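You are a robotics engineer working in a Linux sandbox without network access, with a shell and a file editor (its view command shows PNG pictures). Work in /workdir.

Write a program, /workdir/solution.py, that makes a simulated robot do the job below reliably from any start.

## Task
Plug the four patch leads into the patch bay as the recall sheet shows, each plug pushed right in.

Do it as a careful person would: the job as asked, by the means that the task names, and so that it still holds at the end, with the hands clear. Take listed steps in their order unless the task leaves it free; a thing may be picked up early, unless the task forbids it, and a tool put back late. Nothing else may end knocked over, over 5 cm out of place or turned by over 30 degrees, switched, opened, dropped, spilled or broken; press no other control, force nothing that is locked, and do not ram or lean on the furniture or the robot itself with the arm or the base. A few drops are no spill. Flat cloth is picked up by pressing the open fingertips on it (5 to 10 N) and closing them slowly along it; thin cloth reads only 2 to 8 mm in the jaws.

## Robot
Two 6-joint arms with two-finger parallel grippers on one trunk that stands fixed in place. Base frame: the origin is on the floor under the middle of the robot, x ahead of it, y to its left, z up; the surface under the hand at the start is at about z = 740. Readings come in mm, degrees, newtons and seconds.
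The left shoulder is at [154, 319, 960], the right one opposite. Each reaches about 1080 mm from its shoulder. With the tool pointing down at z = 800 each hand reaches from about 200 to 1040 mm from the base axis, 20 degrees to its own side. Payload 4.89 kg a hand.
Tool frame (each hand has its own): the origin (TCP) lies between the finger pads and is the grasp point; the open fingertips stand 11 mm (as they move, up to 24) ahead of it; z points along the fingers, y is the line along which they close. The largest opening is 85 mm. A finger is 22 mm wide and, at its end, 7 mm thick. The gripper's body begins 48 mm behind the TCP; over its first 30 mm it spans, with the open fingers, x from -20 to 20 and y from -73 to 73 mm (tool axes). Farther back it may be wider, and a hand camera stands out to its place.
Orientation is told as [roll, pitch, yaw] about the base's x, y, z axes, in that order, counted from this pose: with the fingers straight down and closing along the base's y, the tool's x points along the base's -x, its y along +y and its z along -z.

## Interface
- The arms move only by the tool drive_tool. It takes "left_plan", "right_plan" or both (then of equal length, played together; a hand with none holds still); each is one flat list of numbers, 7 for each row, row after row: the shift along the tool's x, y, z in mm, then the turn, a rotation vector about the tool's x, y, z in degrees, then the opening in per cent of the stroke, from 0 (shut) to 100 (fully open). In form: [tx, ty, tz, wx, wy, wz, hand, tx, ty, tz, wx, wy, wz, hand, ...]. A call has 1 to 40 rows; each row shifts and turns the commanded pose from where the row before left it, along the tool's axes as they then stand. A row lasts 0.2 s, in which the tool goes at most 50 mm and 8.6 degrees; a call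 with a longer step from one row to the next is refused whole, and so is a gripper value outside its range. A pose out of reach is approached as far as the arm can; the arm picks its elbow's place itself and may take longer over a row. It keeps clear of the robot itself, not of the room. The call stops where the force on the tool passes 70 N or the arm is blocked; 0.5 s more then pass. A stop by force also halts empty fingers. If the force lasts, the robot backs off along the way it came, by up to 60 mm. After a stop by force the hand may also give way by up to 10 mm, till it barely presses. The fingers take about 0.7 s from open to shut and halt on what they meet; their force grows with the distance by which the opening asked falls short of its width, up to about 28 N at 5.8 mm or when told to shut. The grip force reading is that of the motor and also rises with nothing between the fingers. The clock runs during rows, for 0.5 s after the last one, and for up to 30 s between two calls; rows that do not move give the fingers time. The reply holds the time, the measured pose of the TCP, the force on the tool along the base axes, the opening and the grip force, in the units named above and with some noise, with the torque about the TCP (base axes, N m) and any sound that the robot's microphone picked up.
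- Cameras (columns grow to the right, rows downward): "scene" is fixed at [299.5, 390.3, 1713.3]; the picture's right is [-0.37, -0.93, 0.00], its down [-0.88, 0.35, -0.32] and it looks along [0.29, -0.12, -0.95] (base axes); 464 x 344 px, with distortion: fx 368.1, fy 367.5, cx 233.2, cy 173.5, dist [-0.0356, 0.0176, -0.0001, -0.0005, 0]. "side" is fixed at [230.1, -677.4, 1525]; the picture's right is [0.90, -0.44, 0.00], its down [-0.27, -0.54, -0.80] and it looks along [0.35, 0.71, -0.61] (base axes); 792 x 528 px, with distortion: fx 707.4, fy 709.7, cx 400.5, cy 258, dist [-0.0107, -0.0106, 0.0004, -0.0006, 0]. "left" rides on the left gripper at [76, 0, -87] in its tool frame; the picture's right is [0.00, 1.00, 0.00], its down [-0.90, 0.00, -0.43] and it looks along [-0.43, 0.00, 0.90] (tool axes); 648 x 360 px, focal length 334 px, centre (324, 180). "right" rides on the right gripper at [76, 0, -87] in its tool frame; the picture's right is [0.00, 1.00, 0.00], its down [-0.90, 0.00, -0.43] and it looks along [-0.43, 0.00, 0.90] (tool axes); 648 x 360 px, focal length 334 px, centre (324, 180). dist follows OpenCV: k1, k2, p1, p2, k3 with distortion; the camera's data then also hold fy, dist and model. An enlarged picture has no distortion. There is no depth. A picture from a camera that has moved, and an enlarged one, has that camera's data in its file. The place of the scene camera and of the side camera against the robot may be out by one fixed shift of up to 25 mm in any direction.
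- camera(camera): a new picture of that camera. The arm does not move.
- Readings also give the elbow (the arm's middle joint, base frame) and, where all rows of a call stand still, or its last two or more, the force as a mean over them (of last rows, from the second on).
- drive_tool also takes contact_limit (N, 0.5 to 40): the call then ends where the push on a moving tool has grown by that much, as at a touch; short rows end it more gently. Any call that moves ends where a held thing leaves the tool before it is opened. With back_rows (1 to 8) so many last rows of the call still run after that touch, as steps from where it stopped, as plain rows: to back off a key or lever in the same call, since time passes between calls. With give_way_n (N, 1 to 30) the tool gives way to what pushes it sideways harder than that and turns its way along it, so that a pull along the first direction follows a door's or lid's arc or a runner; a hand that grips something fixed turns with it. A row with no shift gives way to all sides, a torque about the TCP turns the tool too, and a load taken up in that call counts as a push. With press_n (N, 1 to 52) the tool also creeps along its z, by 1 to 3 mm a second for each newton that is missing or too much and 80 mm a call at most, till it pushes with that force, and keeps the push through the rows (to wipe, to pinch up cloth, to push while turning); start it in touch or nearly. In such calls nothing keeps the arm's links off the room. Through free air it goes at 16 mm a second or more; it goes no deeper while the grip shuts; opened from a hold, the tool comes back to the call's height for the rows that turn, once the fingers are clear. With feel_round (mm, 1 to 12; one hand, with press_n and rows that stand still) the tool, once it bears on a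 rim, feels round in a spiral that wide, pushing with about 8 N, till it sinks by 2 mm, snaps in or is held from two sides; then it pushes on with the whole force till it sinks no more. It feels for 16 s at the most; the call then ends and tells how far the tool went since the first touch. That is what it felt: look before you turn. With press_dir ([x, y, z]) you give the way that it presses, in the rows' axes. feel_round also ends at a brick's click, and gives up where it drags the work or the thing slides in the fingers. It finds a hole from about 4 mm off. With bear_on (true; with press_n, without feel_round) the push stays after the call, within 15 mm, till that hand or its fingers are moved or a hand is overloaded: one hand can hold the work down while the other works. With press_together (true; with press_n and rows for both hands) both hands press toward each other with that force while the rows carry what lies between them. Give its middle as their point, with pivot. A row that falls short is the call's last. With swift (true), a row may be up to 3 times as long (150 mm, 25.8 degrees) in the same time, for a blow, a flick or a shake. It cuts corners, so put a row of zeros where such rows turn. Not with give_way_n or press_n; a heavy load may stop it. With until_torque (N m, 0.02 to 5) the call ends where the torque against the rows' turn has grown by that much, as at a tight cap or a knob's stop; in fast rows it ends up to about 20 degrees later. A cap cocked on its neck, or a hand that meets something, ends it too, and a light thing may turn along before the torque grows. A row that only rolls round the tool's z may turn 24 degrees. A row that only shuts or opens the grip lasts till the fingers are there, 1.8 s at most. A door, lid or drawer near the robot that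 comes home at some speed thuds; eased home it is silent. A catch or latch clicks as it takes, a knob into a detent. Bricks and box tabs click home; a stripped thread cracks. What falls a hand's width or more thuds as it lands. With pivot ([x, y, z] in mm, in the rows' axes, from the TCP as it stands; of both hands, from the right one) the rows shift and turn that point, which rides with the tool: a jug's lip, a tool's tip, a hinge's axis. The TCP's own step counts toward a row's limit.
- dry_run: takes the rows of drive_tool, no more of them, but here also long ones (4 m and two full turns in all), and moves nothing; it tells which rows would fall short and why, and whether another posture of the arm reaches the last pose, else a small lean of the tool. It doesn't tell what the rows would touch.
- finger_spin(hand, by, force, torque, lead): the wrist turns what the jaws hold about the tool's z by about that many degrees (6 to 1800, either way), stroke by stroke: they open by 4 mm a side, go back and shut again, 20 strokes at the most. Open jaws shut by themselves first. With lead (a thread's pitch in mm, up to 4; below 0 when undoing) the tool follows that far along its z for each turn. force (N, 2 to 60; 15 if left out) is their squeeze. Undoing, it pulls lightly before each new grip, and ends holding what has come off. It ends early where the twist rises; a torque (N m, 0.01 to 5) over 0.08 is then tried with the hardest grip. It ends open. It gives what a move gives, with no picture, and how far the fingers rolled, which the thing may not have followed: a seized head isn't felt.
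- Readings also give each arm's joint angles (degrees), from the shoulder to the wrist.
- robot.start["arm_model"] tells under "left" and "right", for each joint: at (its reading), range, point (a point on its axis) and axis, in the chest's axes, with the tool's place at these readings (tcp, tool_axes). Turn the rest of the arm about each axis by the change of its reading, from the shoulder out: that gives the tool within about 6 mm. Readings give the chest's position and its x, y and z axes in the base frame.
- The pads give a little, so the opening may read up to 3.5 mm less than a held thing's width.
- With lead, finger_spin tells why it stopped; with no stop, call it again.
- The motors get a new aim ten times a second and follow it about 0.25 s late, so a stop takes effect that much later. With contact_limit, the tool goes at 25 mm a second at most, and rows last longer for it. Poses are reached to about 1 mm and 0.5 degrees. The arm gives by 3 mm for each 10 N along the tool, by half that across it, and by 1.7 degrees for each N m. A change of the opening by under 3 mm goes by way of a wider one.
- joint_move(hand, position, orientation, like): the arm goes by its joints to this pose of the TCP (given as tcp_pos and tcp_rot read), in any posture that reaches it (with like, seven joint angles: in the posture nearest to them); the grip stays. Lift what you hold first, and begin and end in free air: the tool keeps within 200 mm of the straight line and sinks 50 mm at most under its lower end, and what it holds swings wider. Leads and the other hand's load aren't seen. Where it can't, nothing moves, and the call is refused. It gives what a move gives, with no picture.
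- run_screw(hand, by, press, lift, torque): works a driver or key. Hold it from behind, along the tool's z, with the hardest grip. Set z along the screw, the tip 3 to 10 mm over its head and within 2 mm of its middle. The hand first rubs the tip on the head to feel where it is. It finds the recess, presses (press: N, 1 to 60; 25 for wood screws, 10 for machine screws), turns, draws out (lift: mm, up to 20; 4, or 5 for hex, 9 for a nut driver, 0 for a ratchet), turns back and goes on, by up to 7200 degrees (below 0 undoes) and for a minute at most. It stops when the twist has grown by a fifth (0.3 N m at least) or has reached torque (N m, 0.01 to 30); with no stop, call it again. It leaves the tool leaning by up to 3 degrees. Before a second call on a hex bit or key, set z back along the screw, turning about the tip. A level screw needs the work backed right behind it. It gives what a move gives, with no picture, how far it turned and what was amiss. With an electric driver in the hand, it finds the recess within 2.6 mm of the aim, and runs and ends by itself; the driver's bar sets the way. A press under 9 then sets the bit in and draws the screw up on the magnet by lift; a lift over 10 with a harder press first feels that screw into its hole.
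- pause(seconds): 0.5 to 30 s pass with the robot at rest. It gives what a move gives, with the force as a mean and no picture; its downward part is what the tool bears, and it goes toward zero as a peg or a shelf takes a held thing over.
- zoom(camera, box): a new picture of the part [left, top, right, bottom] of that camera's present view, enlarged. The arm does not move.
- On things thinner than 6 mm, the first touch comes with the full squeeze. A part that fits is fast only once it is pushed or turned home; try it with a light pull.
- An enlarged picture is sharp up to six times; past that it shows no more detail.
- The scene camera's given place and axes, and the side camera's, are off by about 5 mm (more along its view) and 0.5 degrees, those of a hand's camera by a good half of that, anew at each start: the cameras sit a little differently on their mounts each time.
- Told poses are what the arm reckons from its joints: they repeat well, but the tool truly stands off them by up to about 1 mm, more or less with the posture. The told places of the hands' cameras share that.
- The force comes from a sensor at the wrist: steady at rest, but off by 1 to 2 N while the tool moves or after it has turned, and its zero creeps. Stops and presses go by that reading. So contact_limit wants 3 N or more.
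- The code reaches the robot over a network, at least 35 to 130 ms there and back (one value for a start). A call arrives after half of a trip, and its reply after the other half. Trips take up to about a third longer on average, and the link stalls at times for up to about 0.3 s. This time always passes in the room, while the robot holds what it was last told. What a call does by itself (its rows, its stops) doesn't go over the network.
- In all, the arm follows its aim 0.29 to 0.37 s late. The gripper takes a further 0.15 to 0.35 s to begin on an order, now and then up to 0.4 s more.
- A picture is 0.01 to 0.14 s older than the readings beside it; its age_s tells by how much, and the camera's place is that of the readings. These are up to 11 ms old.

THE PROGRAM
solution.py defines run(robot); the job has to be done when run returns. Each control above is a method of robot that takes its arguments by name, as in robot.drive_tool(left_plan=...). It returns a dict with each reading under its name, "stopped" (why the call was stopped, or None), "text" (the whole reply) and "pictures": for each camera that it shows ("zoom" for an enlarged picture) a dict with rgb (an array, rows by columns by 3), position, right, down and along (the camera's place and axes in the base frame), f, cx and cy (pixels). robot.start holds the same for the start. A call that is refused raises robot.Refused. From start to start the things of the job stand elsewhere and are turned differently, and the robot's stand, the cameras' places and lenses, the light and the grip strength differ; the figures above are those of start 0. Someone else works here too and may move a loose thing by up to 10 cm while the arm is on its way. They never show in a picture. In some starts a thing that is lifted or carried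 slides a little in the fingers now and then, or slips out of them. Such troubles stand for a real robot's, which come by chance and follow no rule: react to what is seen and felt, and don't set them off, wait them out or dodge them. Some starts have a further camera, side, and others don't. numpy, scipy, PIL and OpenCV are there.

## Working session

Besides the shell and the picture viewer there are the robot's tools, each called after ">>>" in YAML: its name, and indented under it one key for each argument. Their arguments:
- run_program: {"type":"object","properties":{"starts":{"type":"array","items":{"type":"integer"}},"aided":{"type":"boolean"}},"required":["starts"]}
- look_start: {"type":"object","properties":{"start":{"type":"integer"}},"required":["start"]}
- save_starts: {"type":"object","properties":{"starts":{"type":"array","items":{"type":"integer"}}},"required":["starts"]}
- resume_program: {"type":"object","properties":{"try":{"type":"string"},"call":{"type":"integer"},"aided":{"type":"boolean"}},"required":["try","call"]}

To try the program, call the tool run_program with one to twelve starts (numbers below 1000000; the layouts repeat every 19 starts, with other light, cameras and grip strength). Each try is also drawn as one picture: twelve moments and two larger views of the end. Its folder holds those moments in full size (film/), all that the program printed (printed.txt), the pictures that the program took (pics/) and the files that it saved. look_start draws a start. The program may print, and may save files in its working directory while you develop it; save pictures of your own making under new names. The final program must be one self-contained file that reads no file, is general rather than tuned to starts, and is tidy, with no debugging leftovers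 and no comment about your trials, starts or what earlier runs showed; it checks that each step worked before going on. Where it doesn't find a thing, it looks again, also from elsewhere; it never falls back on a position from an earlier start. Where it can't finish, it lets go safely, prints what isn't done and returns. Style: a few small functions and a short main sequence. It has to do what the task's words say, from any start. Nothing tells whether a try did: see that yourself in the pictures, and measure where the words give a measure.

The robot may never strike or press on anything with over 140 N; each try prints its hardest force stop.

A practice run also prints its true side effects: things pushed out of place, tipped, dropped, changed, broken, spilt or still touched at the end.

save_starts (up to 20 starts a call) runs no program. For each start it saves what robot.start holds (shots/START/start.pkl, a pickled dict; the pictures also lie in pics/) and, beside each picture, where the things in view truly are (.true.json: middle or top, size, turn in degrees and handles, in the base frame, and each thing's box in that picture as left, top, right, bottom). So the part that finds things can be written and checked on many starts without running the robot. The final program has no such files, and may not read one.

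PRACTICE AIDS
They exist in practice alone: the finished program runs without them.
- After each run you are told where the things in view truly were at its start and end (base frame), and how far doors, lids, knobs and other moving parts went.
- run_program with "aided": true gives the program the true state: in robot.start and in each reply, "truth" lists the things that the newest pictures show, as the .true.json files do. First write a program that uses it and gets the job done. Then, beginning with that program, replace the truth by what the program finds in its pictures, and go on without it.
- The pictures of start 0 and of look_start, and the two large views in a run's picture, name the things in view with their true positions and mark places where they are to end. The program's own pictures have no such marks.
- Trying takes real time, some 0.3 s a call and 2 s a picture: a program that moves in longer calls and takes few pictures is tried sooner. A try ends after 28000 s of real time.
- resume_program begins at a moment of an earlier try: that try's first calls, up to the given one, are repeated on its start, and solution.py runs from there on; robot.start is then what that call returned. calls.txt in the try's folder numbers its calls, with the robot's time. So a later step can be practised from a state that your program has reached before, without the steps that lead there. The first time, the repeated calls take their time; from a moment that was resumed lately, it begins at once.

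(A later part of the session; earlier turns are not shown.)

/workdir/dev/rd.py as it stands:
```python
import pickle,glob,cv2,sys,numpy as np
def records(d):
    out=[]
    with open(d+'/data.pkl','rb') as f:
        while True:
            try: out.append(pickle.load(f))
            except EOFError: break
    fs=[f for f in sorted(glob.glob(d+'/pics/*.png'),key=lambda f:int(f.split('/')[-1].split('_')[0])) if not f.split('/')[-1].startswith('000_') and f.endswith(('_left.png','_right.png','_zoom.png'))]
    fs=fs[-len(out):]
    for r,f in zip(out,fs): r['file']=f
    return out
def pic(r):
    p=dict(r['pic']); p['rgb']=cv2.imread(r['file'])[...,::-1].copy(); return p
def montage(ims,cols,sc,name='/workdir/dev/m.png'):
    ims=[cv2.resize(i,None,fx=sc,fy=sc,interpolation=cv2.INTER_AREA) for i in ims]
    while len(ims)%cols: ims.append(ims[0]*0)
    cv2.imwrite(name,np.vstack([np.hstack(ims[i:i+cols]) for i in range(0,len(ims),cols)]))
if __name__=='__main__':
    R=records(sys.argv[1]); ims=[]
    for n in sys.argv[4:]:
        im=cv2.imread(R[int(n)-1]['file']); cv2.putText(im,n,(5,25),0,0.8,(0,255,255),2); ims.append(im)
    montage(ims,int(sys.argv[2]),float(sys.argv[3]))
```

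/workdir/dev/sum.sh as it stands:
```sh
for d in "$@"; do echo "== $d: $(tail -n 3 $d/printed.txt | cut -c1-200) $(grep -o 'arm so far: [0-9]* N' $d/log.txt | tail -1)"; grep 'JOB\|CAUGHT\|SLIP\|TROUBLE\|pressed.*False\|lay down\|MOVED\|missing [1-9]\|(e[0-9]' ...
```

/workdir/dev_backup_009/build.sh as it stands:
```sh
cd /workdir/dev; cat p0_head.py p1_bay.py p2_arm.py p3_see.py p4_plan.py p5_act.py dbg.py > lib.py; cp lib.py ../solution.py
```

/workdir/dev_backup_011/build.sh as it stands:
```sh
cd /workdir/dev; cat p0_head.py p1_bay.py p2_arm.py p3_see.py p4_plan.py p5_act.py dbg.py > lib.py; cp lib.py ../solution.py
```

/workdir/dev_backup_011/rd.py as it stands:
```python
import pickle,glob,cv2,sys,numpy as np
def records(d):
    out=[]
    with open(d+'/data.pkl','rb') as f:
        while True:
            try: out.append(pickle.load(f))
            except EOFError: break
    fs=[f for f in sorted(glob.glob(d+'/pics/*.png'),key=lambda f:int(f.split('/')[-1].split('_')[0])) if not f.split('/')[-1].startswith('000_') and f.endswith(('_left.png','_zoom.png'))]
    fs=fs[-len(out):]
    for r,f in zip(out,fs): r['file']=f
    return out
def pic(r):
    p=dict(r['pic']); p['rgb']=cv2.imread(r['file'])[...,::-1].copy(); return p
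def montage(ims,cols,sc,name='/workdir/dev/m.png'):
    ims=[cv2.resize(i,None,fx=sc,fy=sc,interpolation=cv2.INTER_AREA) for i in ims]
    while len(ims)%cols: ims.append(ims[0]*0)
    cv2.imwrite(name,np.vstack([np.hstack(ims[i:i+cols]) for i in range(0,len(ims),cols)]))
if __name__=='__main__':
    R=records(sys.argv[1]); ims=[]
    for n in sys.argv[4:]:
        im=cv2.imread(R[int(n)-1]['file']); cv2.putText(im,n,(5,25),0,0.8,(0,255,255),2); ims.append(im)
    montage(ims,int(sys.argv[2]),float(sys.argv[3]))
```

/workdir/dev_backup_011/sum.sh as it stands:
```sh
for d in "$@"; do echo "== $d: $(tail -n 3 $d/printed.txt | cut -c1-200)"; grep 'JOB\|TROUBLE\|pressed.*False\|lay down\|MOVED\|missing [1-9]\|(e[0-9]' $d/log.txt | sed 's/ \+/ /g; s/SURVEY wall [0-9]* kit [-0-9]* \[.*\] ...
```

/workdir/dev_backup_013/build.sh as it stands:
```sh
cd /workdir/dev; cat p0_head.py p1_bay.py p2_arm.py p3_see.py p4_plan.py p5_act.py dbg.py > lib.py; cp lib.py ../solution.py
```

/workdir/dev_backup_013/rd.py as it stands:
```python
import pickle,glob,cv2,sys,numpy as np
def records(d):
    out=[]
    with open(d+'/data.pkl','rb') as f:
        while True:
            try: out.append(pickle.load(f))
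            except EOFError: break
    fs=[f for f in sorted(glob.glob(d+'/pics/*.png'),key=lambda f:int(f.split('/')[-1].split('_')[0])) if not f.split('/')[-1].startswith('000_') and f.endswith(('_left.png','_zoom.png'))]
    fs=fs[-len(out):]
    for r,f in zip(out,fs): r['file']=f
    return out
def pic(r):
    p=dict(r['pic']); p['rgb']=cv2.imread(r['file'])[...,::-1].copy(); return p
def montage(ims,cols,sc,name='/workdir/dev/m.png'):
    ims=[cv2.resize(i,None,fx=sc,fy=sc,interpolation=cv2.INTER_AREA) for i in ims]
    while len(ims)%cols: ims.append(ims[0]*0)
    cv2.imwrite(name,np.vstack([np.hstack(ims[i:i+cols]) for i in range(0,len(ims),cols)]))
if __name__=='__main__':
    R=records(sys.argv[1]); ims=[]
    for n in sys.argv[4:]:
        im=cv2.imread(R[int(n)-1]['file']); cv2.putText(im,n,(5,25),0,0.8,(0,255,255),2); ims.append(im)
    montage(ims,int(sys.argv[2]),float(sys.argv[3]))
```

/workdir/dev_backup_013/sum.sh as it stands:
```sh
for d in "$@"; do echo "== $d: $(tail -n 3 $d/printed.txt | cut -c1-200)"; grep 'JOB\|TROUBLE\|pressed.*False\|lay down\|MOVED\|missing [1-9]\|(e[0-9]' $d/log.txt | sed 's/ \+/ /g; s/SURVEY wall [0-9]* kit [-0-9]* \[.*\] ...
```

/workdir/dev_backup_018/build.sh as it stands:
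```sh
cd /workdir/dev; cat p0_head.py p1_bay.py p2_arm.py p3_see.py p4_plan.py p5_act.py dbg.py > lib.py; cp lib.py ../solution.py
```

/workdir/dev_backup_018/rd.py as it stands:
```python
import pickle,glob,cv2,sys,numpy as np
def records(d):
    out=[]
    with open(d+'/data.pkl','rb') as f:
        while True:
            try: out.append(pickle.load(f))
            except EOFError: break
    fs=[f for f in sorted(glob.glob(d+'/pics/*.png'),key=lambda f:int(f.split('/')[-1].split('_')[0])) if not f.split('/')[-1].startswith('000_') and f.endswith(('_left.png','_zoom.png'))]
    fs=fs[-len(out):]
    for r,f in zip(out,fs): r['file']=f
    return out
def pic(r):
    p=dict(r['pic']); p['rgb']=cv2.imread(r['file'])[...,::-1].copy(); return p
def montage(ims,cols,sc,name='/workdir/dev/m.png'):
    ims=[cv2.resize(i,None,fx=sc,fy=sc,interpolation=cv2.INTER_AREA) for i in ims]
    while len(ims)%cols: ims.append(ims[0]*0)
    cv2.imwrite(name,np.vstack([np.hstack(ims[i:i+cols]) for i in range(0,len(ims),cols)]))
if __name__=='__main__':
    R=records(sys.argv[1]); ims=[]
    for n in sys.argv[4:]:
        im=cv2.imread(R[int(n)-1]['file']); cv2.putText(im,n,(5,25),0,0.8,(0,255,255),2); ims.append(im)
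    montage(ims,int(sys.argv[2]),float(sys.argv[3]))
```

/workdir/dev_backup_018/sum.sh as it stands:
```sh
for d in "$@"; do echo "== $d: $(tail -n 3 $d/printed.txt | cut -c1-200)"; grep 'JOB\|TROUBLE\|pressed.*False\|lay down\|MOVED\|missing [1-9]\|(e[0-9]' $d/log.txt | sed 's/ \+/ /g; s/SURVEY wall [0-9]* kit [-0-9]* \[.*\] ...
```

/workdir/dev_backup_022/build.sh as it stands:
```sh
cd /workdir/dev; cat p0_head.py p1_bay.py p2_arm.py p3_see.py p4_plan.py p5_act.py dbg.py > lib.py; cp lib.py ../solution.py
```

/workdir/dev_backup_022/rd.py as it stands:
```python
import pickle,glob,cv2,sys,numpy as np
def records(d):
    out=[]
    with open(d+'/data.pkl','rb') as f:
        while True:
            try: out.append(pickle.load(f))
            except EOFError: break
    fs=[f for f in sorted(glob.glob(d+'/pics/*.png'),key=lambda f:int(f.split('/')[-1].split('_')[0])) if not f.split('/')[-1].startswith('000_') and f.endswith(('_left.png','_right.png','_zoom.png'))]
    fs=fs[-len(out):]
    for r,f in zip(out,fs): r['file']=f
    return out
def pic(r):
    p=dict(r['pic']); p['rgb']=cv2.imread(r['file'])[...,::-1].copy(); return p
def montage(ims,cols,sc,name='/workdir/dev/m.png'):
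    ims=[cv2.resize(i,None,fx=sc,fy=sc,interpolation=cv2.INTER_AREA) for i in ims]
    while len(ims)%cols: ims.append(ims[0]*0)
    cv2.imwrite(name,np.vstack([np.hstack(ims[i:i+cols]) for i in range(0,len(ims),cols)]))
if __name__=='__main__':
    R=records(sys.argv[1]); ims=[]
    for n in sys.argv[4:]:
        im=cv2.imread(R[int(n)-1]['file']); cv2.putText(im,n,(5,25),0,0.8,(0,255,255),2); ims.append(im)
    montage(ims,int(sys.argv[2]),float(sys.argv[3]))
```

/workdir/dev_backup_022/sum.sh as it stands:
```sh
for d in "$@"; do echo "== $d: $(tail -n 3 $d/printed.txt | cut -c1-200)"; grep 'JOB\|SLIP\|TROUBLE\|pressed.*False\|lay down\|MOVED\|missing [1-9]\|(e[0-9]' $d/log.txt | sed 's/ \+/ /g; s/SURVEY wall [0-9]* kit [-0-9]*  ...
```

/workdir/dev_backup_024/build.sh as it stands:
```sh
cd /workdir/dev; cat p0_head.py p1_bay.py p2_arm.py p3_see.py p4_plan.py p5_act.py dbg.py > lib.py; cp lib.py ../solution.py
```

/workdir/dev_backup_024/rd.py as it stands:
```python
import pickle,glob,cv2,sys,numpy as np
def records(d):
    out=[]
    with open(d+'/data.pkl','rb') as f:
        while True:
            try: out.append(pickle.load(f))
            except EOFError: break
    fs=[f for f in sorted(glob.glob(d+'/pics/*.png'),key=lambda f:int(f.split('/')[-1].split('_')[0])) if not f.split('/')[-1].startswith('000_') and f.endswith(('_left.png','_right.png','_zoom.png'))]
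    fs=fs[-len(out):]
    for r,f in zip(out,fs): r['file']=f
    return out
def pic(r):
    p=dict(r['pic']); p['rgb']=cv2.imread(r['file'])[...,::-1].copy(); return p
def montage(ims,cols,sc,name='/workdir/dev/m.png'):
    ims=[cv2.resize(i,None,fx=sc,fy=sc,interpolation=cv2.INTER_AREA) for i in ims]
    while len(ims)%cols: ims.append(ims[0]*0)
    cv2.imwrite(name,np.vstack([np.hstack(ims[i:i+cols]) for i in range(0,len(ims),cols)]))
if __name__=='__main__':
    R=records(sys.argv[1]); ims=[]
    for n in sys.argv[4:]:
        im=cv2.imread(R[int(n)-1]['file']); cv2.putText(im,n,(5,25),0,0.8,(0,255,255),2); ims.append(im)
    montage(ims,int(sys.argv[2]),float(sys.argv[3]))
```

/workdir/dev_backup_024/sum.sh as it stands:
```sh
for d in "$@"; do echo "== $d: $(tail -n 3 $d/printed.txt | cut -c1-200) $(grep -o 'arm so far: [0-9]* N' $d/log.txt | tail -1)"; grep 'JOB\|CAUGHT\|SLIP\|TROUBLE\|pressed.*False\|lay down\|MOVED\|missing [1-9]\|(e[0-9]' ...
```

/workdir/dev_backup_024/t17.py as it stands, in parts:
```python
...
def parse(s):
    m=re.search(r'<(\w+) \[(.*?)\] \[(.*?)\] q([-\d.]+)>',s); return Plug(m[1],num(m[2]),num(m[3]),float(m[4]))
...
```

View /workdir/dev/m.png

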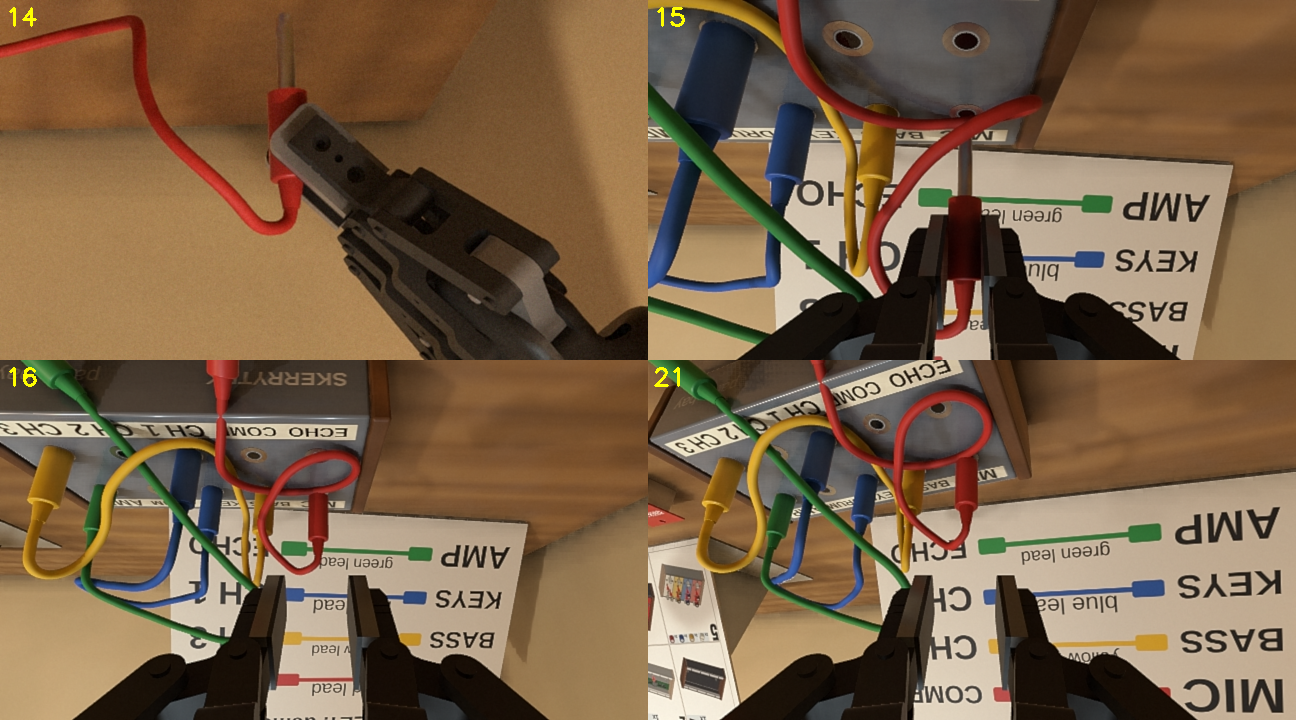

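```bash
cd /workdir; sh dev/build.sh; cp -r dev dev_backup_025; python3 -c "import ast;ast.parse(open('solution.py').read())"
```

```text
(no output)
```

>>> run_program:
  starts: [43,45,54,71,25,56]
  aided: true

```text
start 43: the program ran to its end; ended at 90 s after 50 calls; force stops 0; side effects: none; picture: runs/026_start43/film.png
truly, at the start (base frame, mm): red patch lead middle [664.0, 267.0, 745.0]; red plug middle [551.0, 294.0, 747.0], turned -29.0 degrees; red plug middle [571.0, 332.0, 747.0], turned -1.0 degrees; yellow patch lead middle [813.0, 480.0, 744.0]; yellow plug middle [722.0, 408.0, 747.0], turned -91.0 degrees; yellow plug middle [701.0, 451.0, 747.0], turned 131.0 degrees; blue patch lead middle [625.0, 310.0, 744.0]; blue plug middle [637.0, 196.0, 747.0], turned 136.0 degrees; blue plug middle [588.0, 200.0, 748.0], turned -135.0 degrees; green patch lead middle [506.0, 124.0, 744.0]; green plug middle [570.0, 29.0, 747.0], turned -25.0 degrees; green plug middle [526.0, 11.0, 747.0], turned -26.0 degrees; thumb nut middle [525.0, -100.0, 747.0], turned 90.0 degrees; slider cap middle [590.0, -100.0, 747.0], turned -90.0 degrees; knob middle [525.0, -155.0, 748.0], turned -90.0 degrees; thumb nut middle [590.0, -155.0, 747.0], turned 90.0 degrees
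truly, at the end (base frame, mm): red patch lead middle [664.0, 267.0, 745.0]; red plug middle [551.0, 294.0, 747.0], turned -29.0 degrees; red plug middle [571.0, 332.0, 747.0], turned -1.0 degrees; yellow patch lead middle [813.0, 480.0, 744.0]; yellow plug middle [722.0, 408.0, 747.0], turned -91.0 degrees; yellow plug middle [701.0, 451.0, 747.0], turned 131.0 degrees; blue patch lead middle [625.0, 310.0, 744.0]; blue plug middle [637.0, 196.0, 747.0], turned 136.0 degrees; blue plug middle [588.0, 200.0, 748.0], turned -135.0 degrees; green patch lead middle [506.0, 124.0, 744.0]; green plug middle [570.0, 29.0, 747.0], turned -25.0 degrees; green plug middle [526.0, 11.0, 747.0], turned -26.0 degrees; patch bay middle [743.0, 168.0, 767.0], turned -93.0 degrees; oscillator module middle [720.0, -100.0, 763.0], turned -90.0 degrees; recall sheet middle [996.0, 277.0, 873.0], turned -97.0 degrees; slider cap middle [590.0, -100.0, 747.0], turned -90.0 degrees
Not done: the patch bay wasn't found.

start 45: the program ran to its end; ended at 1947 s after 666 calls; force stops 0; side effects: none; picture: runs/026_start45/film.png
truly, at the start (base frame, mm): red patch lead middle [794.0, 392.0, 745.0]; red plug middle [694.0, 335.0, 747.0], turned -35.0 degrees; red plug middle [678.0, 381.0, 747.0], turned -76.0 degrees; yellow patch lead middle [973.0, 524.0, 744.0]; yellow plug middle [877.0, 460.0, 747.0], turned -104.0 degrees; yellow plug middle [860.0, 504.0, 747.0], turned 130.0 degrees; blue patch lead middle [753.0, 335.0, 748.0]; blue plug middle [787.0, 229.0, 747.0], turned 24.0 degrees; blue plug middle [748.0, 228.0, 749.0], turned 9.0 degrees; green patch lead middle [658.0, 169.0, 744.0]; green plug middle [701.0, 61.0, 747.0], turned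 -38.0 degrees; green plug middle [653.0, 54.0, 747.0], turned -38.0 degrees; thumb nut middle [675.0, -50.0, 747.0], turned 90.0 degrees; knob middle [675.0, -105.0, 748.0], turned -90.0 degrees; slider cap middle [740.0, -50.0, 747.0], turned -90.0 degrees; thumb nut middle [675.0, -160.0, 747.0], turned 90.0 degrees
truly, at the end (base frame, mm): red patch lead middle [923.0, 316.0, 812.0]; red plug middle [931.0, 289.0, 796.0], turned -130.0 degrees; red plug middle [835.0, 367.0, 748.0], turned -163.0 degrees; yellow patch lead middle [935.0, 180.0, 894.0]; yellow plug middle [886.0, 141.0, 796.0], turned 3.0 degrees; yellow plug middle [931.0, 252.0, 796.0], turned -71.0 degrees; blue patch lead middle [921.0, 224.0, 841.0]; blue plug middle [887.0, 215.0, 796.0], turned 13.0 degrees; blue plug middle [931.0, 215.0, 796.0], turned -171.0 degrees; green patch lead middle [939.0, 188.0, 838.0]; green plug middle [930.0, 141.0, 796.0], turned -3.0 degrees; green plug middle [824.0, 156.0, 762.0], turned -27.0 degrees; envelope module middle [870.0, -135.0, 763.0], turned -90.0 degrees; knob middle [740.0, -160.0, 748.0], turned -90.0 degrees; thumb nut middle [740.0, -105.0, 747.0], turned 90.0 degrees; synth case middle [870.0, -315.0, 770.0], turned -90.0 degrees
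Not done: no plug is home in COMP, ECHO

start 54: the program ran to its end; ended at 1807 s after 699 calls; force stops 0; side effects: none; picture: runs/026_start54/film.png
truly, at the start (base frame, mm): red patch lead middle [682.0, 385.0, 744.0]; red plug middle [566.0, 391.0, 747.0], turned 175.0 degrees; red plug middle [579.0, 437.0, 747.0], turned -154.0 degrees; yellow patch lead middle [727.0, 537.0, 744.0]; yellow plug middle [623.0, 488.0, 747.0], turned -104.0 degrees; yellow plug middle [612.0, 535.0, 747.0], turned 118.0 degrees; blue patch lead middle [599.0, 346.0, 743.0]; blue plug middle [641.0, 316.0, 751.0], turned -55.0 degrees; blue plug middle [618.0, 297.0, 747.0], turned 37.0 degrees; green patch lead middle [495.0, 345.0, 744.0]; green plug middle [549.0, 243.0, 747.0], turned -44.0 degrees; green plug middle [503.0, 230.0, 747.0], turned -31.0 degrees; thumb nut middle [525.0, 0.0, 747.0], turned 90.0 degrees; knob middle [525.0, -55.0, 748.0], turned -90.0 degrees; slider cap middle [590.0, 0.0, 747.0], turned -90.0 degrees; thumb nut middle [590.0, -55.0, 747.0], turned 90.0 degrees
truly, at the end (base frame, mm): red patch lead middle [796.0, 272.0, 852.0]; red plug middle [745.0, 277.0, 796.0], turned 25.0 degrees; red plug middle [788.0, 315.0, 796.0], turned -24.0 degrees; yellow patch lead middle [773.0, 238.0, 851.0]; yellow plug middle [749.0, 166.0, 796.0], turned 67.0 degrees; yellow plug middle [789.0, 278.0, 796.0], turned -29.0 degrees; blue patch lead middle [765.0, 245.0, 842.0]; blue plug middle [791.0, 241.0, 796.0], turned 103.0 degrees; blue plug middle [747.0, 240.0, 796.0], turned -5.0 degrees; green patch lead middle [786.0, 236.0, 880.0]; green plug middle [793.0, 167.0, 796.0], turned 7.0 degrees; green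 plug middle [744.0, 314.0, 796.0], turned 32.0 degrees; envelope module middle [720.0, -85.0, 763.0], turned -90.0 degrees; synth case middle [720.0, -265.0, 770.0], turned -90.0 degrees; knob middle [590.0, -110.0, 748.0], turned -90.0 degrees; thumb nut middle [590.0, -55.0, 747.0], turned 90.0 degrees
All four leads are plugged in.

start 71: the program ran to its end; ended at 1157 s after 440 calls; force stops 0; side effects: none; picture: runs/026_start71/film.png
truly, at the start (base frame, mm): red patch lead middle [794.0, 302.0, 744.0]; red plug middle [681.0, 275.0, 747.0], turned -114.0 degrees; red plug middle [680.0, 323.0, 747.0], turned -129.0 degrees; yellow patch lead middle [740.0, 487.0, 744.0]; yellow plug middle [661.0, 402.0, 747.0], turned -82.0 degrees; yellow plug middle [634.0, 441.0, 747.0], turned 140.0 degrees; blue patch lead middle [693.0, 223.0, 754.0]; blue plug middle [679.0, 165.0, 747.0], turned 149.0 degrees; blue plug middle [641.0, 194.0, 747.0], turned -83.0 degrees; green patch lead middle [638.0, 115.0, 744.0]; green plug middle [670.0, 5.0, 747.0], turned -25.0 degrees; green plug middle [625.0, 22.0, 747.0], turned 170.0 degrees; thumb nut middle [575.0, -100.0, 747.0], turned 90.0 degrees; knob middle [575.0, -155.0, 748.0], turned -90.0 degrees; slider cap middle [640.0, -100.0, 747.0], turned -90.0 degrees; thumb nut middle [640.0, -155.0, 747.0], turned 90.0 degrees
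truly, at the end (base frame, mm): red patch lead middle [817.0, 169.0, 899.0]; red plug middle [771.0, 163.0, 796.0], turned -38.0 degrees; red plug middle [807.0, 208.0, 796.0], turned 1.0 degrees; yellow patch lead middle [803.0, 125.0, 836.0]; yellow plug middle [794.0, 54.0, 796.0], turned 96.0 degrees; yellow plug middle [814.0, 172.0, 796.0], turned -29.0 degrees; blue patch lead middle [794.0, 134.0, 861.0]; blue plug middle [822.0, 136.0, 796.0], turned -154.0 degrees; blue plug middle [779.0, 127.0, 796.0], turned 180.0 degrees; green patch lead middle [785.0, 138.0, 888.0]; green plug middle [837.0, 63.0, 796.0], turned 10.0 degrees; green plug middle [763.0, 199.0, 796.0], turned -19.0 degrees; synth case middle [770.0, -365.0, 770.0], turned -90.0 degrees; envelope module middle [770.0, -185.0, 763.0], turned -90.0 degrees; knob middle [575.0, -155.0, 748.0], turned -90.0 degrees; oscillator module middle [770.0, -100.0, 763.0], turned -90.0 degrees
All four leads are plugged in.

start 25: the program ran to its end; ended at 1199 s after 486 calls; force stops 0; side effects: none; picture: runs/026_start25/film.png
truly, at the start (base frame, mm): red patch lead middle [704.0, 468.0, 745.0]; red plug middle [608.0, 401.0, 747.0], turned 114.0 degrees; red plug middle [594.0, 444.0, 747.0], turned 118.0 degrees; yellow patch lead middle [688.0, 524.0, 745.0]; yellow plug middle [579.0, 507.0, 747.0], turned -73.0 degrees; yellow plug middle [572.0, 544.0, 747.0], turned -92.0 degrees; blue patch lead middle [637.0, 286.0, 744.0]; blue plug middle [644.0, 172.0, 747.0], turned -153.0 degrees; blue plug middle [597.0, 179.0, 747.0], turned -42.0 degrees; green patch lead middle [565.0, 262.0, 744.0]; green plug middle [550.0, 148.0, 747.0], turned -67.0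 degrees; green plug middle [505.0, 164.0, 747.0], turned -75.0 degrees; thumb nut middle [525.0, 0.0, 747.0], turned 90.0 degrees; knob middle [525.0, -55.0, 748.0], turned -90.0 degrees; slider cap middle [590.0, 0.0, 747.0], turned -90.0 degrees; thumb nut middle [590.0, -55.0, 747.0], turned 90.0 degrees
truly, at the end (base frame, mm): red patch lead middle [767.0, 274.0, 893.0]; red plug middle [747.0, 295.0, 796.0], turned -1.0 degrees; red plug middle [800.0, 318.0, 796.0], turned -14.0 degrees; yellow patch lead middle [763.0, 265.0, 863.0]; yellow plug middle [790.0, 282.0, 796.0], turned -37.0 degrees; yellow plug middle [716.0, 188.0, 796.0], turned 152.0 degrees; blue patch lead middle [783.0, 208.0, 872.0]; blue plug middle [737.0, 259.0, 796.0], turned 31.0 degrees; blue plug middle [779.0, 247.0, 796.0], turned -29.0 degrees; green patch lead middle [767.0, 246.0, 852.0]; green plug middle [758.0, 176.0, 796.0], turned -8.0 degrees; green plug middle [758.0, 331.0, 796.0], turned -3.0 degrees; envelope module middle [720.0, -85.0, 763.0], turned -90.0 degrees; knob middle [590.0, -110.0, 748.0], turned -90.0 degrees; synth case middle [720.0, -265.0, 770.0], turned -90.0 degrees; thumb nut middle [590.0, -55.0, 747.0], turned 90.0 degrees
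All four leads are plugged in.

start 56: the program ran to its end; ended at 919 s after 338 calls; force stops 0; side effects: none; picture: runs/026_start56/film.png
truly, at the start (base frame, mm): red patch lead middle [856.0, 317.0, 744.0]; red plug middle [743.0, 293.0, 748.0], turned -125.0 degrees; red plug middle [743.0, 342.0, 748.0], turned 169.0 degrees; yellow patch lead middle [846.0, 404.0, 744.0]; yellow plug middle [732.0, 392.0, 747.0], turned -129.0 degrees; yellow plug middle [737.0, 440.0, 747.0], turned 101.0 degrees; blue patch lead middle [770.0, 225.0, 744.0]; blue plug middle [792.0, 114.0, 747.0], turned -161.0 degrees; blue plug middle [744.0, 115.0, 747.0], turned -21.0 degrees; green patch lead middle [695.0, 301.0, 744.0]; green plug middle [688.0, 186.0, 747.0], turned -137.0 degrees; green plug middle [642.0, 199.0, 747.0], turned -54.0 degrees; thumb nut middle [675.0, -100.0, 747.0], turned 90.0 degrees; knob middle [675.0, -155.0, 748.0], turned -90.0 degrees; slider cap middle [740.0, -100.0, 747.0], turned -90.0 degrees; thumb nut middle [675.0, -210.0, 747.0], turned 90.0 degrees
truly, at the end (base frame, mm): red patch lead middle [927.0, 154.0, 853.0]; red plug middle [906.0, 195.0, 796.0], turned -105.0 degrees; red plug middle [864.0, 156.0, 796.0], turned -136.0 degrees; yellow patch lead middle [894.0, 118.0, 839.0]; yellow plug middle [869.0, 46.0, 796.0], turned 124.0 degrees; yellow plug middle [907.0, 158.0, 796.0], turned -23.0 degrees; blue patch lead middle [919.0, 111.0, 894.0]; blue plug middle [866.0, 119.0, 796.0], turned 32.0 degrees; blue plug middle [909.0, 122.0, 796.0], turned 4.0 degrees; green patch lead middle [890.0, 116.0, 841.0]; green plug middle [913.0, 48.0, 796.0], turned 4.0 degrees; green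 plug middle [861.0, 193.0, 796.0], turned -35.0 degrees; knob middle [740.0, -210.0, 748.0], turned -90.0 degrees; synth case middle [870.0, -365.0, 770.0], turned -90.0 degrees; power board middle [735.0, -365.0, 747.0], turned -88.0 degrees; envelope module middle [870.0, -185.0, 763.0], turned -90.0 degrees
All four leads are plugged in.
```

```bash
cd /workdir; grep -v '^   \.\|picture' runs/026_start43/log.txt | cut -c1-200; W=120 sh dev/sum.sh runs/026_start45 runs/026_start54 runs/026_start71 runs/026_start25 runs/026_start56
```

```text
travel 0 9.9
travel 0 58.5
travel 0 36.6
travel 0 57.8
travel 0 108.8
travel 0 58.5
travel 0 36.6
travel 0 57.7
travel 0 96.9
travel 0 58.5
travel 0 36.6
travel 0 57.8
travel 0 81.0
travel 0 58.5
travel 0 36.6
travel 0 57.6
travel 0 134.0
travel 0 58.5
travel 0 36.6
travel 0 57.6
== runs/026_start45: Not done: no plug is home in COMP, ECHO 
JOB KEYS <blue [749.5 239.8 747. ] [-16. -99. 0.] q0.97> (45, 0, 0, 6.3) True False 2.8
pressed [-0.8 0.2 -0.1] False
TROUBLE caught
JOB MIC <red [768.1 272.9 751.6] [-69. 70. -20.] q0.97> (45, 0, 0, 14.0) False True 7.0
CAUGHT [ 2.3 -1.7 -0.4]
TROUBLE the lead is caught or was lost
JOB MIC <red [810.7 284.4 764.8] [-83. 26. -50.] q0.98> (45, 0, 8, 11.0) True False 0.2
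CAUGHT [ 1.8 -0.9 -1.9]
TROUBLE the lead is caught or was lost
  seen r98 r82 y87 b99 missing 3
JOB push home KEYS 0.2
  seen r99 r89 y87 b99 missing 3
JOB CH 1 <blue [816.7 151.1 767.7] [-77. -30. -56.] q0.99> (45, 0, 0, 11.0) True False 0.4
  seen r98 r88 y88 missing 3
JOB MIC <red [747.5 269. 750.2] [-93. 32. -17.] q0.98> (22, 0, 0, 11.0) False False 7.3
lay down at <red [721.9 316.1 747. ] [ 0. 100. 0.] q1.00>
  seen r100 r99 y87 missing 3
JOB BASS <yellow [870.4 507.9 750.2] [-94. -31. -16.] q0.87> (-30, 0, -8, 6.3) False False 7.7
lay down at <yellow [721.9 166.1 747. ] [ 0. -100. 0.] q1.00>
  seen r100 r99 y99 y83 missing 2
JOB BASS <yellow [746.2 179.3 747. ] [ 34. -94. -0.] q0.99> (45, 0, 0, 6.3) True False 2.5
  seen r99 r97 y88 missing 2
JOB push home CH 1 0.1
  seen r99 r97 y89 missing 2
JOB MIC <red [791. 228.2 751.1] [-85. 49. -19.] q0.97> (-30, 0, 0, 11.0) False False 10.8
lay down at <red [721.9 316.1 747. ] [ 0. 100. 0.] q1.00>
  seen r99 r96 y87 missing 2
JOB MIC <red [767.7 257.5 747. ] [ -1. 100. -0.] q0.99> (45, 0, 0, 14.0) False True 11.3
lay down at <red [721.9 316.1 747. ] [ 0. 100. 0.] q1.00>
  seen r91 y96 missing 3
JOB MIC <red [738. 179.1 747. ] [-40. -92. -0.] q0.91> (45, 30, 0, 6.3) True False 12.8
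SLIP 74 az -20 pitch 6.2 tip -7.6 11.1 q0.88 
TROUBLE no entry
TROUBLE the plug was lost on its way
  seen r98 r97 y83(e23) g100 g100 missing 0
JOB AMP <green [699.6 72.5 747. ] [ 15. -99. 0.] q1.00> (45, 0, 0, 6.3) True False 0.8
  seen r98 r98 y85(e16) g99 missing 0
JOB BASS <yellow [929.1 253. 804.4] [ -0. -0. -100.] q1.00> (45, 0, 45, 11.0) True False 4.2
SLIP 90 az -30 pitch -2.1 tip -6.4 1.3 q1.00 
TROUBLE no entry
SLIP 93 az -30 pitch -17.1 tip 14.7 0.7 q0.99 | err -2.7 3.0 -2.2 y -0.2
lay down at <yellow [701.9 116.1 747. ] [ 0. -100. 0.] q1.00>
JOB BASS <yellow [697.1 131. 749.9] [ 67. -73. -15.] q0.99> (45, 0, 0, 8.5) True False 1.0
pressed [-0.4 0.1 2.3] False
JOB push home BASS 0.1
JOB CH 3 <yellow [844. 275.6 754. ] [ 2. 99. -16.] q0.89> (45, 0, -25, 14.0) False True 9.4
lay down at <yellow [791.9 216.8 766.9] [-80. 0. -60.] q1.00>
JOB CH 3 <yellow [829.7 190. 768.2] [-56. 59. -58.] q0.86> (55, 0, -25, 8.5) True False 4.5
JOB MIC <red [750.5 298.5 747. ] [ 24. -97. -0.] q0.99> (45, 30, 0, 6.3) True False 11.8
SLIP 124 az -0 pitch -0.4 tip -0.9 5.8 q0.73 | err -0.9 1.3 -1.6 y -0.4
TROUBLE no entry
SLIP 127 az -20 pitch -20.2 tip 19.1 2.7 q0.92 | err -1.2 1.7 -1.1 y -1.1
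lay down at <red [721.9 316.1 747. ] [ 0. 100. 0.] q1.00>
JOB MIC <red [826.8 135.1 753.5] [ 58. -78. -23.] q0.95> (45, 0, 25, 6.3) True False 5.1
JOB MIC <red [931.3 289.5 804.4] [ -0. -0. -100.] q1.00> (45, 0, 8, 11.0) True False 0.2
SLIP 141 az -20 pitch -6.4 tip 5.1 1.4 q0.87 
JOB MIC <red [931.3 289.5 804.4] [ -0. -0. -100.] q1.00> (45, 0, 8, 11.0) True False 2.2
== runs/026_start54: All four leads are plugged in. 
JOB KEYS <blue [636.6 324.9 747. ] [ 48. -88. 0.] q0.80> (55, 0, 0, 6.3) True False 3.0
JOB KEYS <blue [791.2 241.1 806.1] [ -0. -0. -100.] q1.00> (55, 0, -8, 11.0) True False 1.3
JOB CH 1 <blue [706.6 162.8 756.2] [ 24. -93. -28.] q1.00> (45, 0, 25, 14.0) False True 7.2
lay down at <blue [655.7 196.4 768.6] [-80. -3. -60.] q1.00>
JOB CH 1 <blue [707.4 180.6 757.5] [ 20. -93. -31.] q0.99> (45, 0, 8, 14.0) False True 11.1
lay down at <blue [655.7 196.4 768.6] [-80. -3. -60.] q1.00>
JOB AMP <green [547.4 252.7 747. ] [ 30. -96. -0.] q1.00> (45, 0, 0, 6.3) True False 0.9
JOB CH 1 <blue [705.9 180.7 758.6] [ 23. -91. -34.] q1.00> (45, 0, 45, 14.0) False True 15.3
lay down at <blue [654.3 236.4 768.6] [-80. -3. -60.] q1.00>
JOB KEYS <blue [791.2 241.1 806.1] [ -0. -0. -100.] q1.00> (55, 0, 25, 11.0) True False 3.1
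SLIP 48 az 2 pitch -5.5 tip 6.2 1.2 q0.59 
JOB CH 1 <blue [709.9 197.2 758.9] [ 6. -93. -35.] q0.91> (45, 0, 8, 14.0) False True 7.4
lay down at <blue [654.3 236.4 768.6] [-80. -3. -60.] q1.00>
JOB CH 1 <blue [707.6 192.8 758.3] [-13. -93. -34.] q0.99> (45, 0, 45, 14.0) False True 11.6
lay down at <blue [654.3 236.4 768.6] [-80. -3. -60.] q1.00>
JOB KEYS <blue [791.2 241.1 806.1] [ -0. -0. -100.] q1.00> (45, 0, 100, 11.0) True False 2.2
TROUBLE the plug isn't where it was seen
  seen r99 r99 y99(e7) y97 b92 g98 missing 0
JOB push home KEYS 0.2
  seen r100 r100 y95 y92(e12) b93 g98 missing 0
JOB CH 1 <blue [709. 177.9 756.2] [ -4. -96. -28.] q0.93> (45, 0, 25, 14.0) False True 7.8
lay down at <blue [654.3 236.4 768.6] [-80. -3. -60.] q1.00>
JOB CH 1 <blue [719.2 202. 808.3] [-41. -48. -78.] q0.98> (45, 15, -45, 11.0) True False 4.4
TROUBLE the plug didn't come up with the fingers
JOB CH 1 <blue [711.2 154. 758.4] [ 10. -93. -34.] q0.93> (45, 0, 8, 14.0) False True 11.7
lay down at <blue [654.3 236.4 768.6] [-80. -3. -60.] q1.00>
  seen r99 r99 y89 y88(e6) b97 g97 missing 0
JOB KEYS <blue [791.2 241.1 806.1] [ -0. -0. -100.] q1.00> (45, 0, 25, 11.0) True False 1.9
JOB KEYS <blue [791.2 241.1 806.1] [ -0. -0. -100.] q1.00> (45, 0, -25, 11.0) True False 2.5
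TROUBLE the hand was stopped on its way
JOB push home KEYS 0.1
JOB push home KEYS 0.1
JOB KEYS <blue [791.2 241.1 806.1] [ -0. -0. -100.] q1.00> (45, 0, 100, 11.0) True False 3.8
JOB CH 1 <blue [623.5 297.7 749.4] [-79. 59. -14.] q1.00> (45, 15, 0, 8.5) True False 1.9
SLIP 118 az 2 pitch -10.0 tip 8.0 3.9 q0.69 | err 1.4 -0.9 0.4 y 2.4
pressed [-2. 0.1 7.1] False
JOB push home CH 1 0.0
JOB BASS <yellow [625.4 536.6 747. ] [-98. -20. -0.] q0.91> (45, -30, 0, 6.3) True False 5.2
SLIP 132 az -38 pitch -2.9 tip 1.9 7.2 q0.99 | err 1.8 -1.1 0.5 y -0.8
JOB CH 3 <yellow [733.7 381.9 770.3] [-33. 74. -59.] q0.95> (45, 0, 0, 11.0) True False 1.7
JOB MIC <red [590.9 433.9 747. ] [-97. 25. 0.] q0.99> (45, 0, 0, 6.3) True False 1.7
JOB COMP <red [692.6 319.3 768.4] [-69. 43. -59.] q1.00> (45, 0, -25, 8.5) True False 1.3
JOB ECHO <green [732.9 190. 797.5] [-92. -40. -4.] q0.99> (22, 0, 0, 7.0) False True 11.2
lay down at <green [654.3 236.4 768.6] [-80. -3. -60.] q1.00>
JOB ECHO <green [674.4 186.5 764.6] [-75. -51. -42.] q0.99> (45, 0, 25, 11.0) True False 0.4
== runs/026_start71: All four leads are plugged in. 
JOB KEYS <blue [684.8 173.8 747. ] [-60. -80. 0.] q0.97> (210, 0, 0, 6.3) False False 6.5
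lay down at <blue [594.8 231.6 747. ] [ 0. 100. 0.] q1.00>
JOB KEYS <blue [644.1 162.7 751.9] [99. 15. -7.] q0.90> (55, 15, 8, 8.5) True False 7.2
SLIP 17 az 12 pitch -8.9 tip 2.3 5.1 q0.72 
JOB CH 1 <blue [807.4 85.7 801.2] [-80. -52. -30.] q0.91> (35, 0, 70, 14.0) False True 9.4
lay down at <blue [695.4 68.9 767.1] [-78. -16. -60.] q1.00>
JOB KEYS <blue [748.5 94.3 795.2] [28. 95. 15.] q0.91> (45, 15, -45, 11.0) True False 2.7
JOB CH 1 <blue [808.8 99.9 812.5] [-91. 2. -40.] q0.98> (45, 30, -25, 11.0) True False 8.9
SLIP 38 az 11 pitch -35.4 tip 25.1 2.1 q0.54 | err 7.8 -9.8 5.0 y -0.5
lay down at <blue [695.4 68.9 767.1] [-78. -16. -60.] q1.00>
JOB CH 1 <blue [745.4 84.9 782.6] [-11. 37. -92.] q0.94> (45, 0, -70, 6.3) True False 1.6
JOB AMP <green [677.3 15.6 747. ] [-70. -71. 0.] q1.00> (35, -15, 0, 6.3) True False 3.7
JOB BASS <yellow [642.4 447.9 747. ] [-83. -56. -0.] q0.93> (-30, 0, -8, 4.0) False False 8.7
lay down at <yellow [594.8 81.6 747. ] [ 0. -100. 0.] q1.00>
JOB BASS <yellow [634.3 117.7 747. ] [ 47. -88. 0.] q0.97> (45, 0, 0, 6.3) True False 1.3
JOB CH 3 <yellow [648.7 210.7 757.5] [-87. 37. -33.] q0.98> (45, 0, 0, 11.0) True False 0.2
JOB MIC <red [690.8 309.3 747. ] [-99. -15. -0.] q0.98> (45, 0, 0, 6.3) True False 1.3
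JOB COMP <red [677.1 160.1 757.9] [-81. 47. -34.] q0.99> (45, 0, -8, 11.0) True False 1.5
JOB ECHO <green [682.3 94.4 749.7] [-98. 10. -15.] q1.00> (35, 0, 0, 11.0) True False 3.9
TROUBLE no entry
lay down at <green [687.8 107.7 767.1] [-78. -16. -60.] q1.00>
JOB ECHO <green [672.3 96.8 764.1] [-74. -46. -49.] q1.00> (45, 0, 25, 11.0) True False 0.2
== runs/026_start25: All four leads are plugged in. 
JOB KEYS <blue [598.4 189.8 747. ] [-15. -99. 0.] q0.99> (45, 0, 0, 6.3) True False 0.8
JOB CH 1 <blue [640.9 275.1 760.3] [-75. 53. -40.] q0.97> (45, 0, -8, 11.0) True False -0.6
JOB AMP <green [553.3 158.2 747. ] [-33. -94. 0.] q1.00> (45, 0, 0, 6.3) True False 1.2
JOB BASS <yellow [584.4 543.7 747. ] [-100. 2. -0.] q0.92> (35, -15, 0, 6.3) False False 9.1
lay down at <yellow [553.5 153.3 747. ] [ 0. -100. 0.] q1.00>
JOB BASS <yellow [554.6 150.8 747. ] [-15. -99. -0.] q0.99> (45, 0, -8, 7.0) False True 8.9
lay down at <yellow [553.5 378.3 747. ] [ 0. 100. 0.] q1.00>
  seen r96 y95 y94 g100 missing 1
JOB BASS <yellow [600.7 326.3 747. ] [93. 37. -0.] q0.95> (55, 0, 0, 6.3) True False 7.3
SLIP 45 az -46 pitch 9.5 tip -5.7 -6.0 q0.97 
pressed [-2. 1.9 6.2] False
JOB push home BASS 0.1
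JOB MIC <red [663.6 383. 747. ] [-100. 6. -0.] q0.99> (35, -30, 0, 6.3) True False 3.6
SLIP 59 az -26 pitch 2.5 tip 0.7 6.0 q0.97 
TROUBLE caught
JOB push home BASS 0.2
JOB BASS <yellow [790.1 282.5 808.9] [ -0. -0. -100.] q1.00> (55, 0, 100, 6.3) False False 10.1
TROUBLE the plug isn't where it was seen
JOB push home BASS 0.3
JOB CH 3 <yellow [691.5 301.7 770.2] [-58. 53. -62.] q0.95> (45, 0, -8, 8.5) True False 1.1
SLIP 83 az -16 pitch -17.8 tip 15.4 3.1 q0.92 | err -2.5 0.9 -0.8 y -1.2
lay down at <yellow [648.3 286. 767.4] [-77. 23. -60.] q1.00>
JOB CH 3 <yellow [679.3 321.6 766.6] [ -3. 84. -54.] q0.95> (45, 0, -25, 11.0) True False -0.0
pressed [-2.5 0.8 9.3] False
JOB push home CH 3 0.0
JOB COMP <red [780.4 336. 808.4] [-57. 82. -1.] q0.96> (35, 0, 8, 11.0) True False 5.2
JOB ECHO <green [637.6 179.5 765.1] [-88. -14. -45.] q1.00> (35, 0, 25, 11.0) True False 0.9
TROUBLE no entry
TROUBLE no entry
TROUBLE no entry
lay down at <green [648.3 286. 767.4] [-77. 23. -60.] q1.00>
JOB ECHO <green [654.2 281.1 779.4] [-48. 26. -84.] q1.00> (55, 0, 0, 11.0) True False -0.4
== runs/026_start56: All four leads are plugged in. 
JOB KEYS <blue [744.5 126.3 747. ] [ -1. -100. -0.] q0.98> (45, 0, 0, 6.3) True False 0.9
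JOB CH 1 <blue [811.8 86.4 768.7] [-79. 17. -60.] q0.99> (45, 0, -8, 6.3) True False 1.1
JOB AMP <green [690.4 196.7 747. ] [-28. -96. -0.] q1.00> (45, 0, 0, 6.3) True False 0.8
JOB BASS <yellow [749.5 438.1 747. ] [-99. 14. -0.] q0.94> (45, -15, 0, 6.3) True False 4.6
JOB CH 3 <yellow [765.2 158.2 760.9] [-88. 24. -42.] q0.97> (45, 0, 0, 11.0) True False -0.1
JOB MIC <red [761.4 332.9 747. ] [-91. 41. -0.] q0.96> (35, 0, -8, 2.5) False True 10.5
lay down at <red [701.9 220.5 747. ] [ 0. 100. 0.] q1.00>
JOB MIC <red [703.8 221.2 747. ] [12. 99. 0.] q0.99> (45, 0, 0, 2.5) False True 14.2
lay down at <red [701.9 220.5 747. ] [ 0. 100. 0.] q1.00>
  seen r100 g100 missing 1
JOB MIC <red [714.8 214. 747. ] [55. 83. 0.] q1.00> (45, 0, 0, 6.3) True False 1.0
pressed [-2.4 -0.8 3.8] False
JOB push home MIC 0.0
JOB COMP <red [782.4 199.6 764. ] [-80. 35. -48.] q1.00> (45, 0, 0, 11.0) True False -0.4
JOB ECHO <green [812.6 66.7 770.7] [-70. -32. -64.] q1.00> (45, 0, 25, 11.0) True False 0.6
```

```bash
cd /workdir/dev; ls ../runs/026_start43/pics | grep png | tr '\n' ' '; python3 rd.py ../runs/026_start43 3 0.66 1 2 3 4 5 6 7 8 9
```

```text
000_left.png 000_right.png 000_scene.png 000_side.png 005_left.png 008_left.png 010_left.png 013_left.png 015_left.png 018_left.png 020_left.png 023_left.png 025_left.png 028_left.png 030_left.png 033_left.png 035_left.png 038_left.png 040_left.png 043_left.png 045_left.png 048_left.png 050_left.png 053_left.png 055_left.png 058_left.png 060_left.png 063_left.png 
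```

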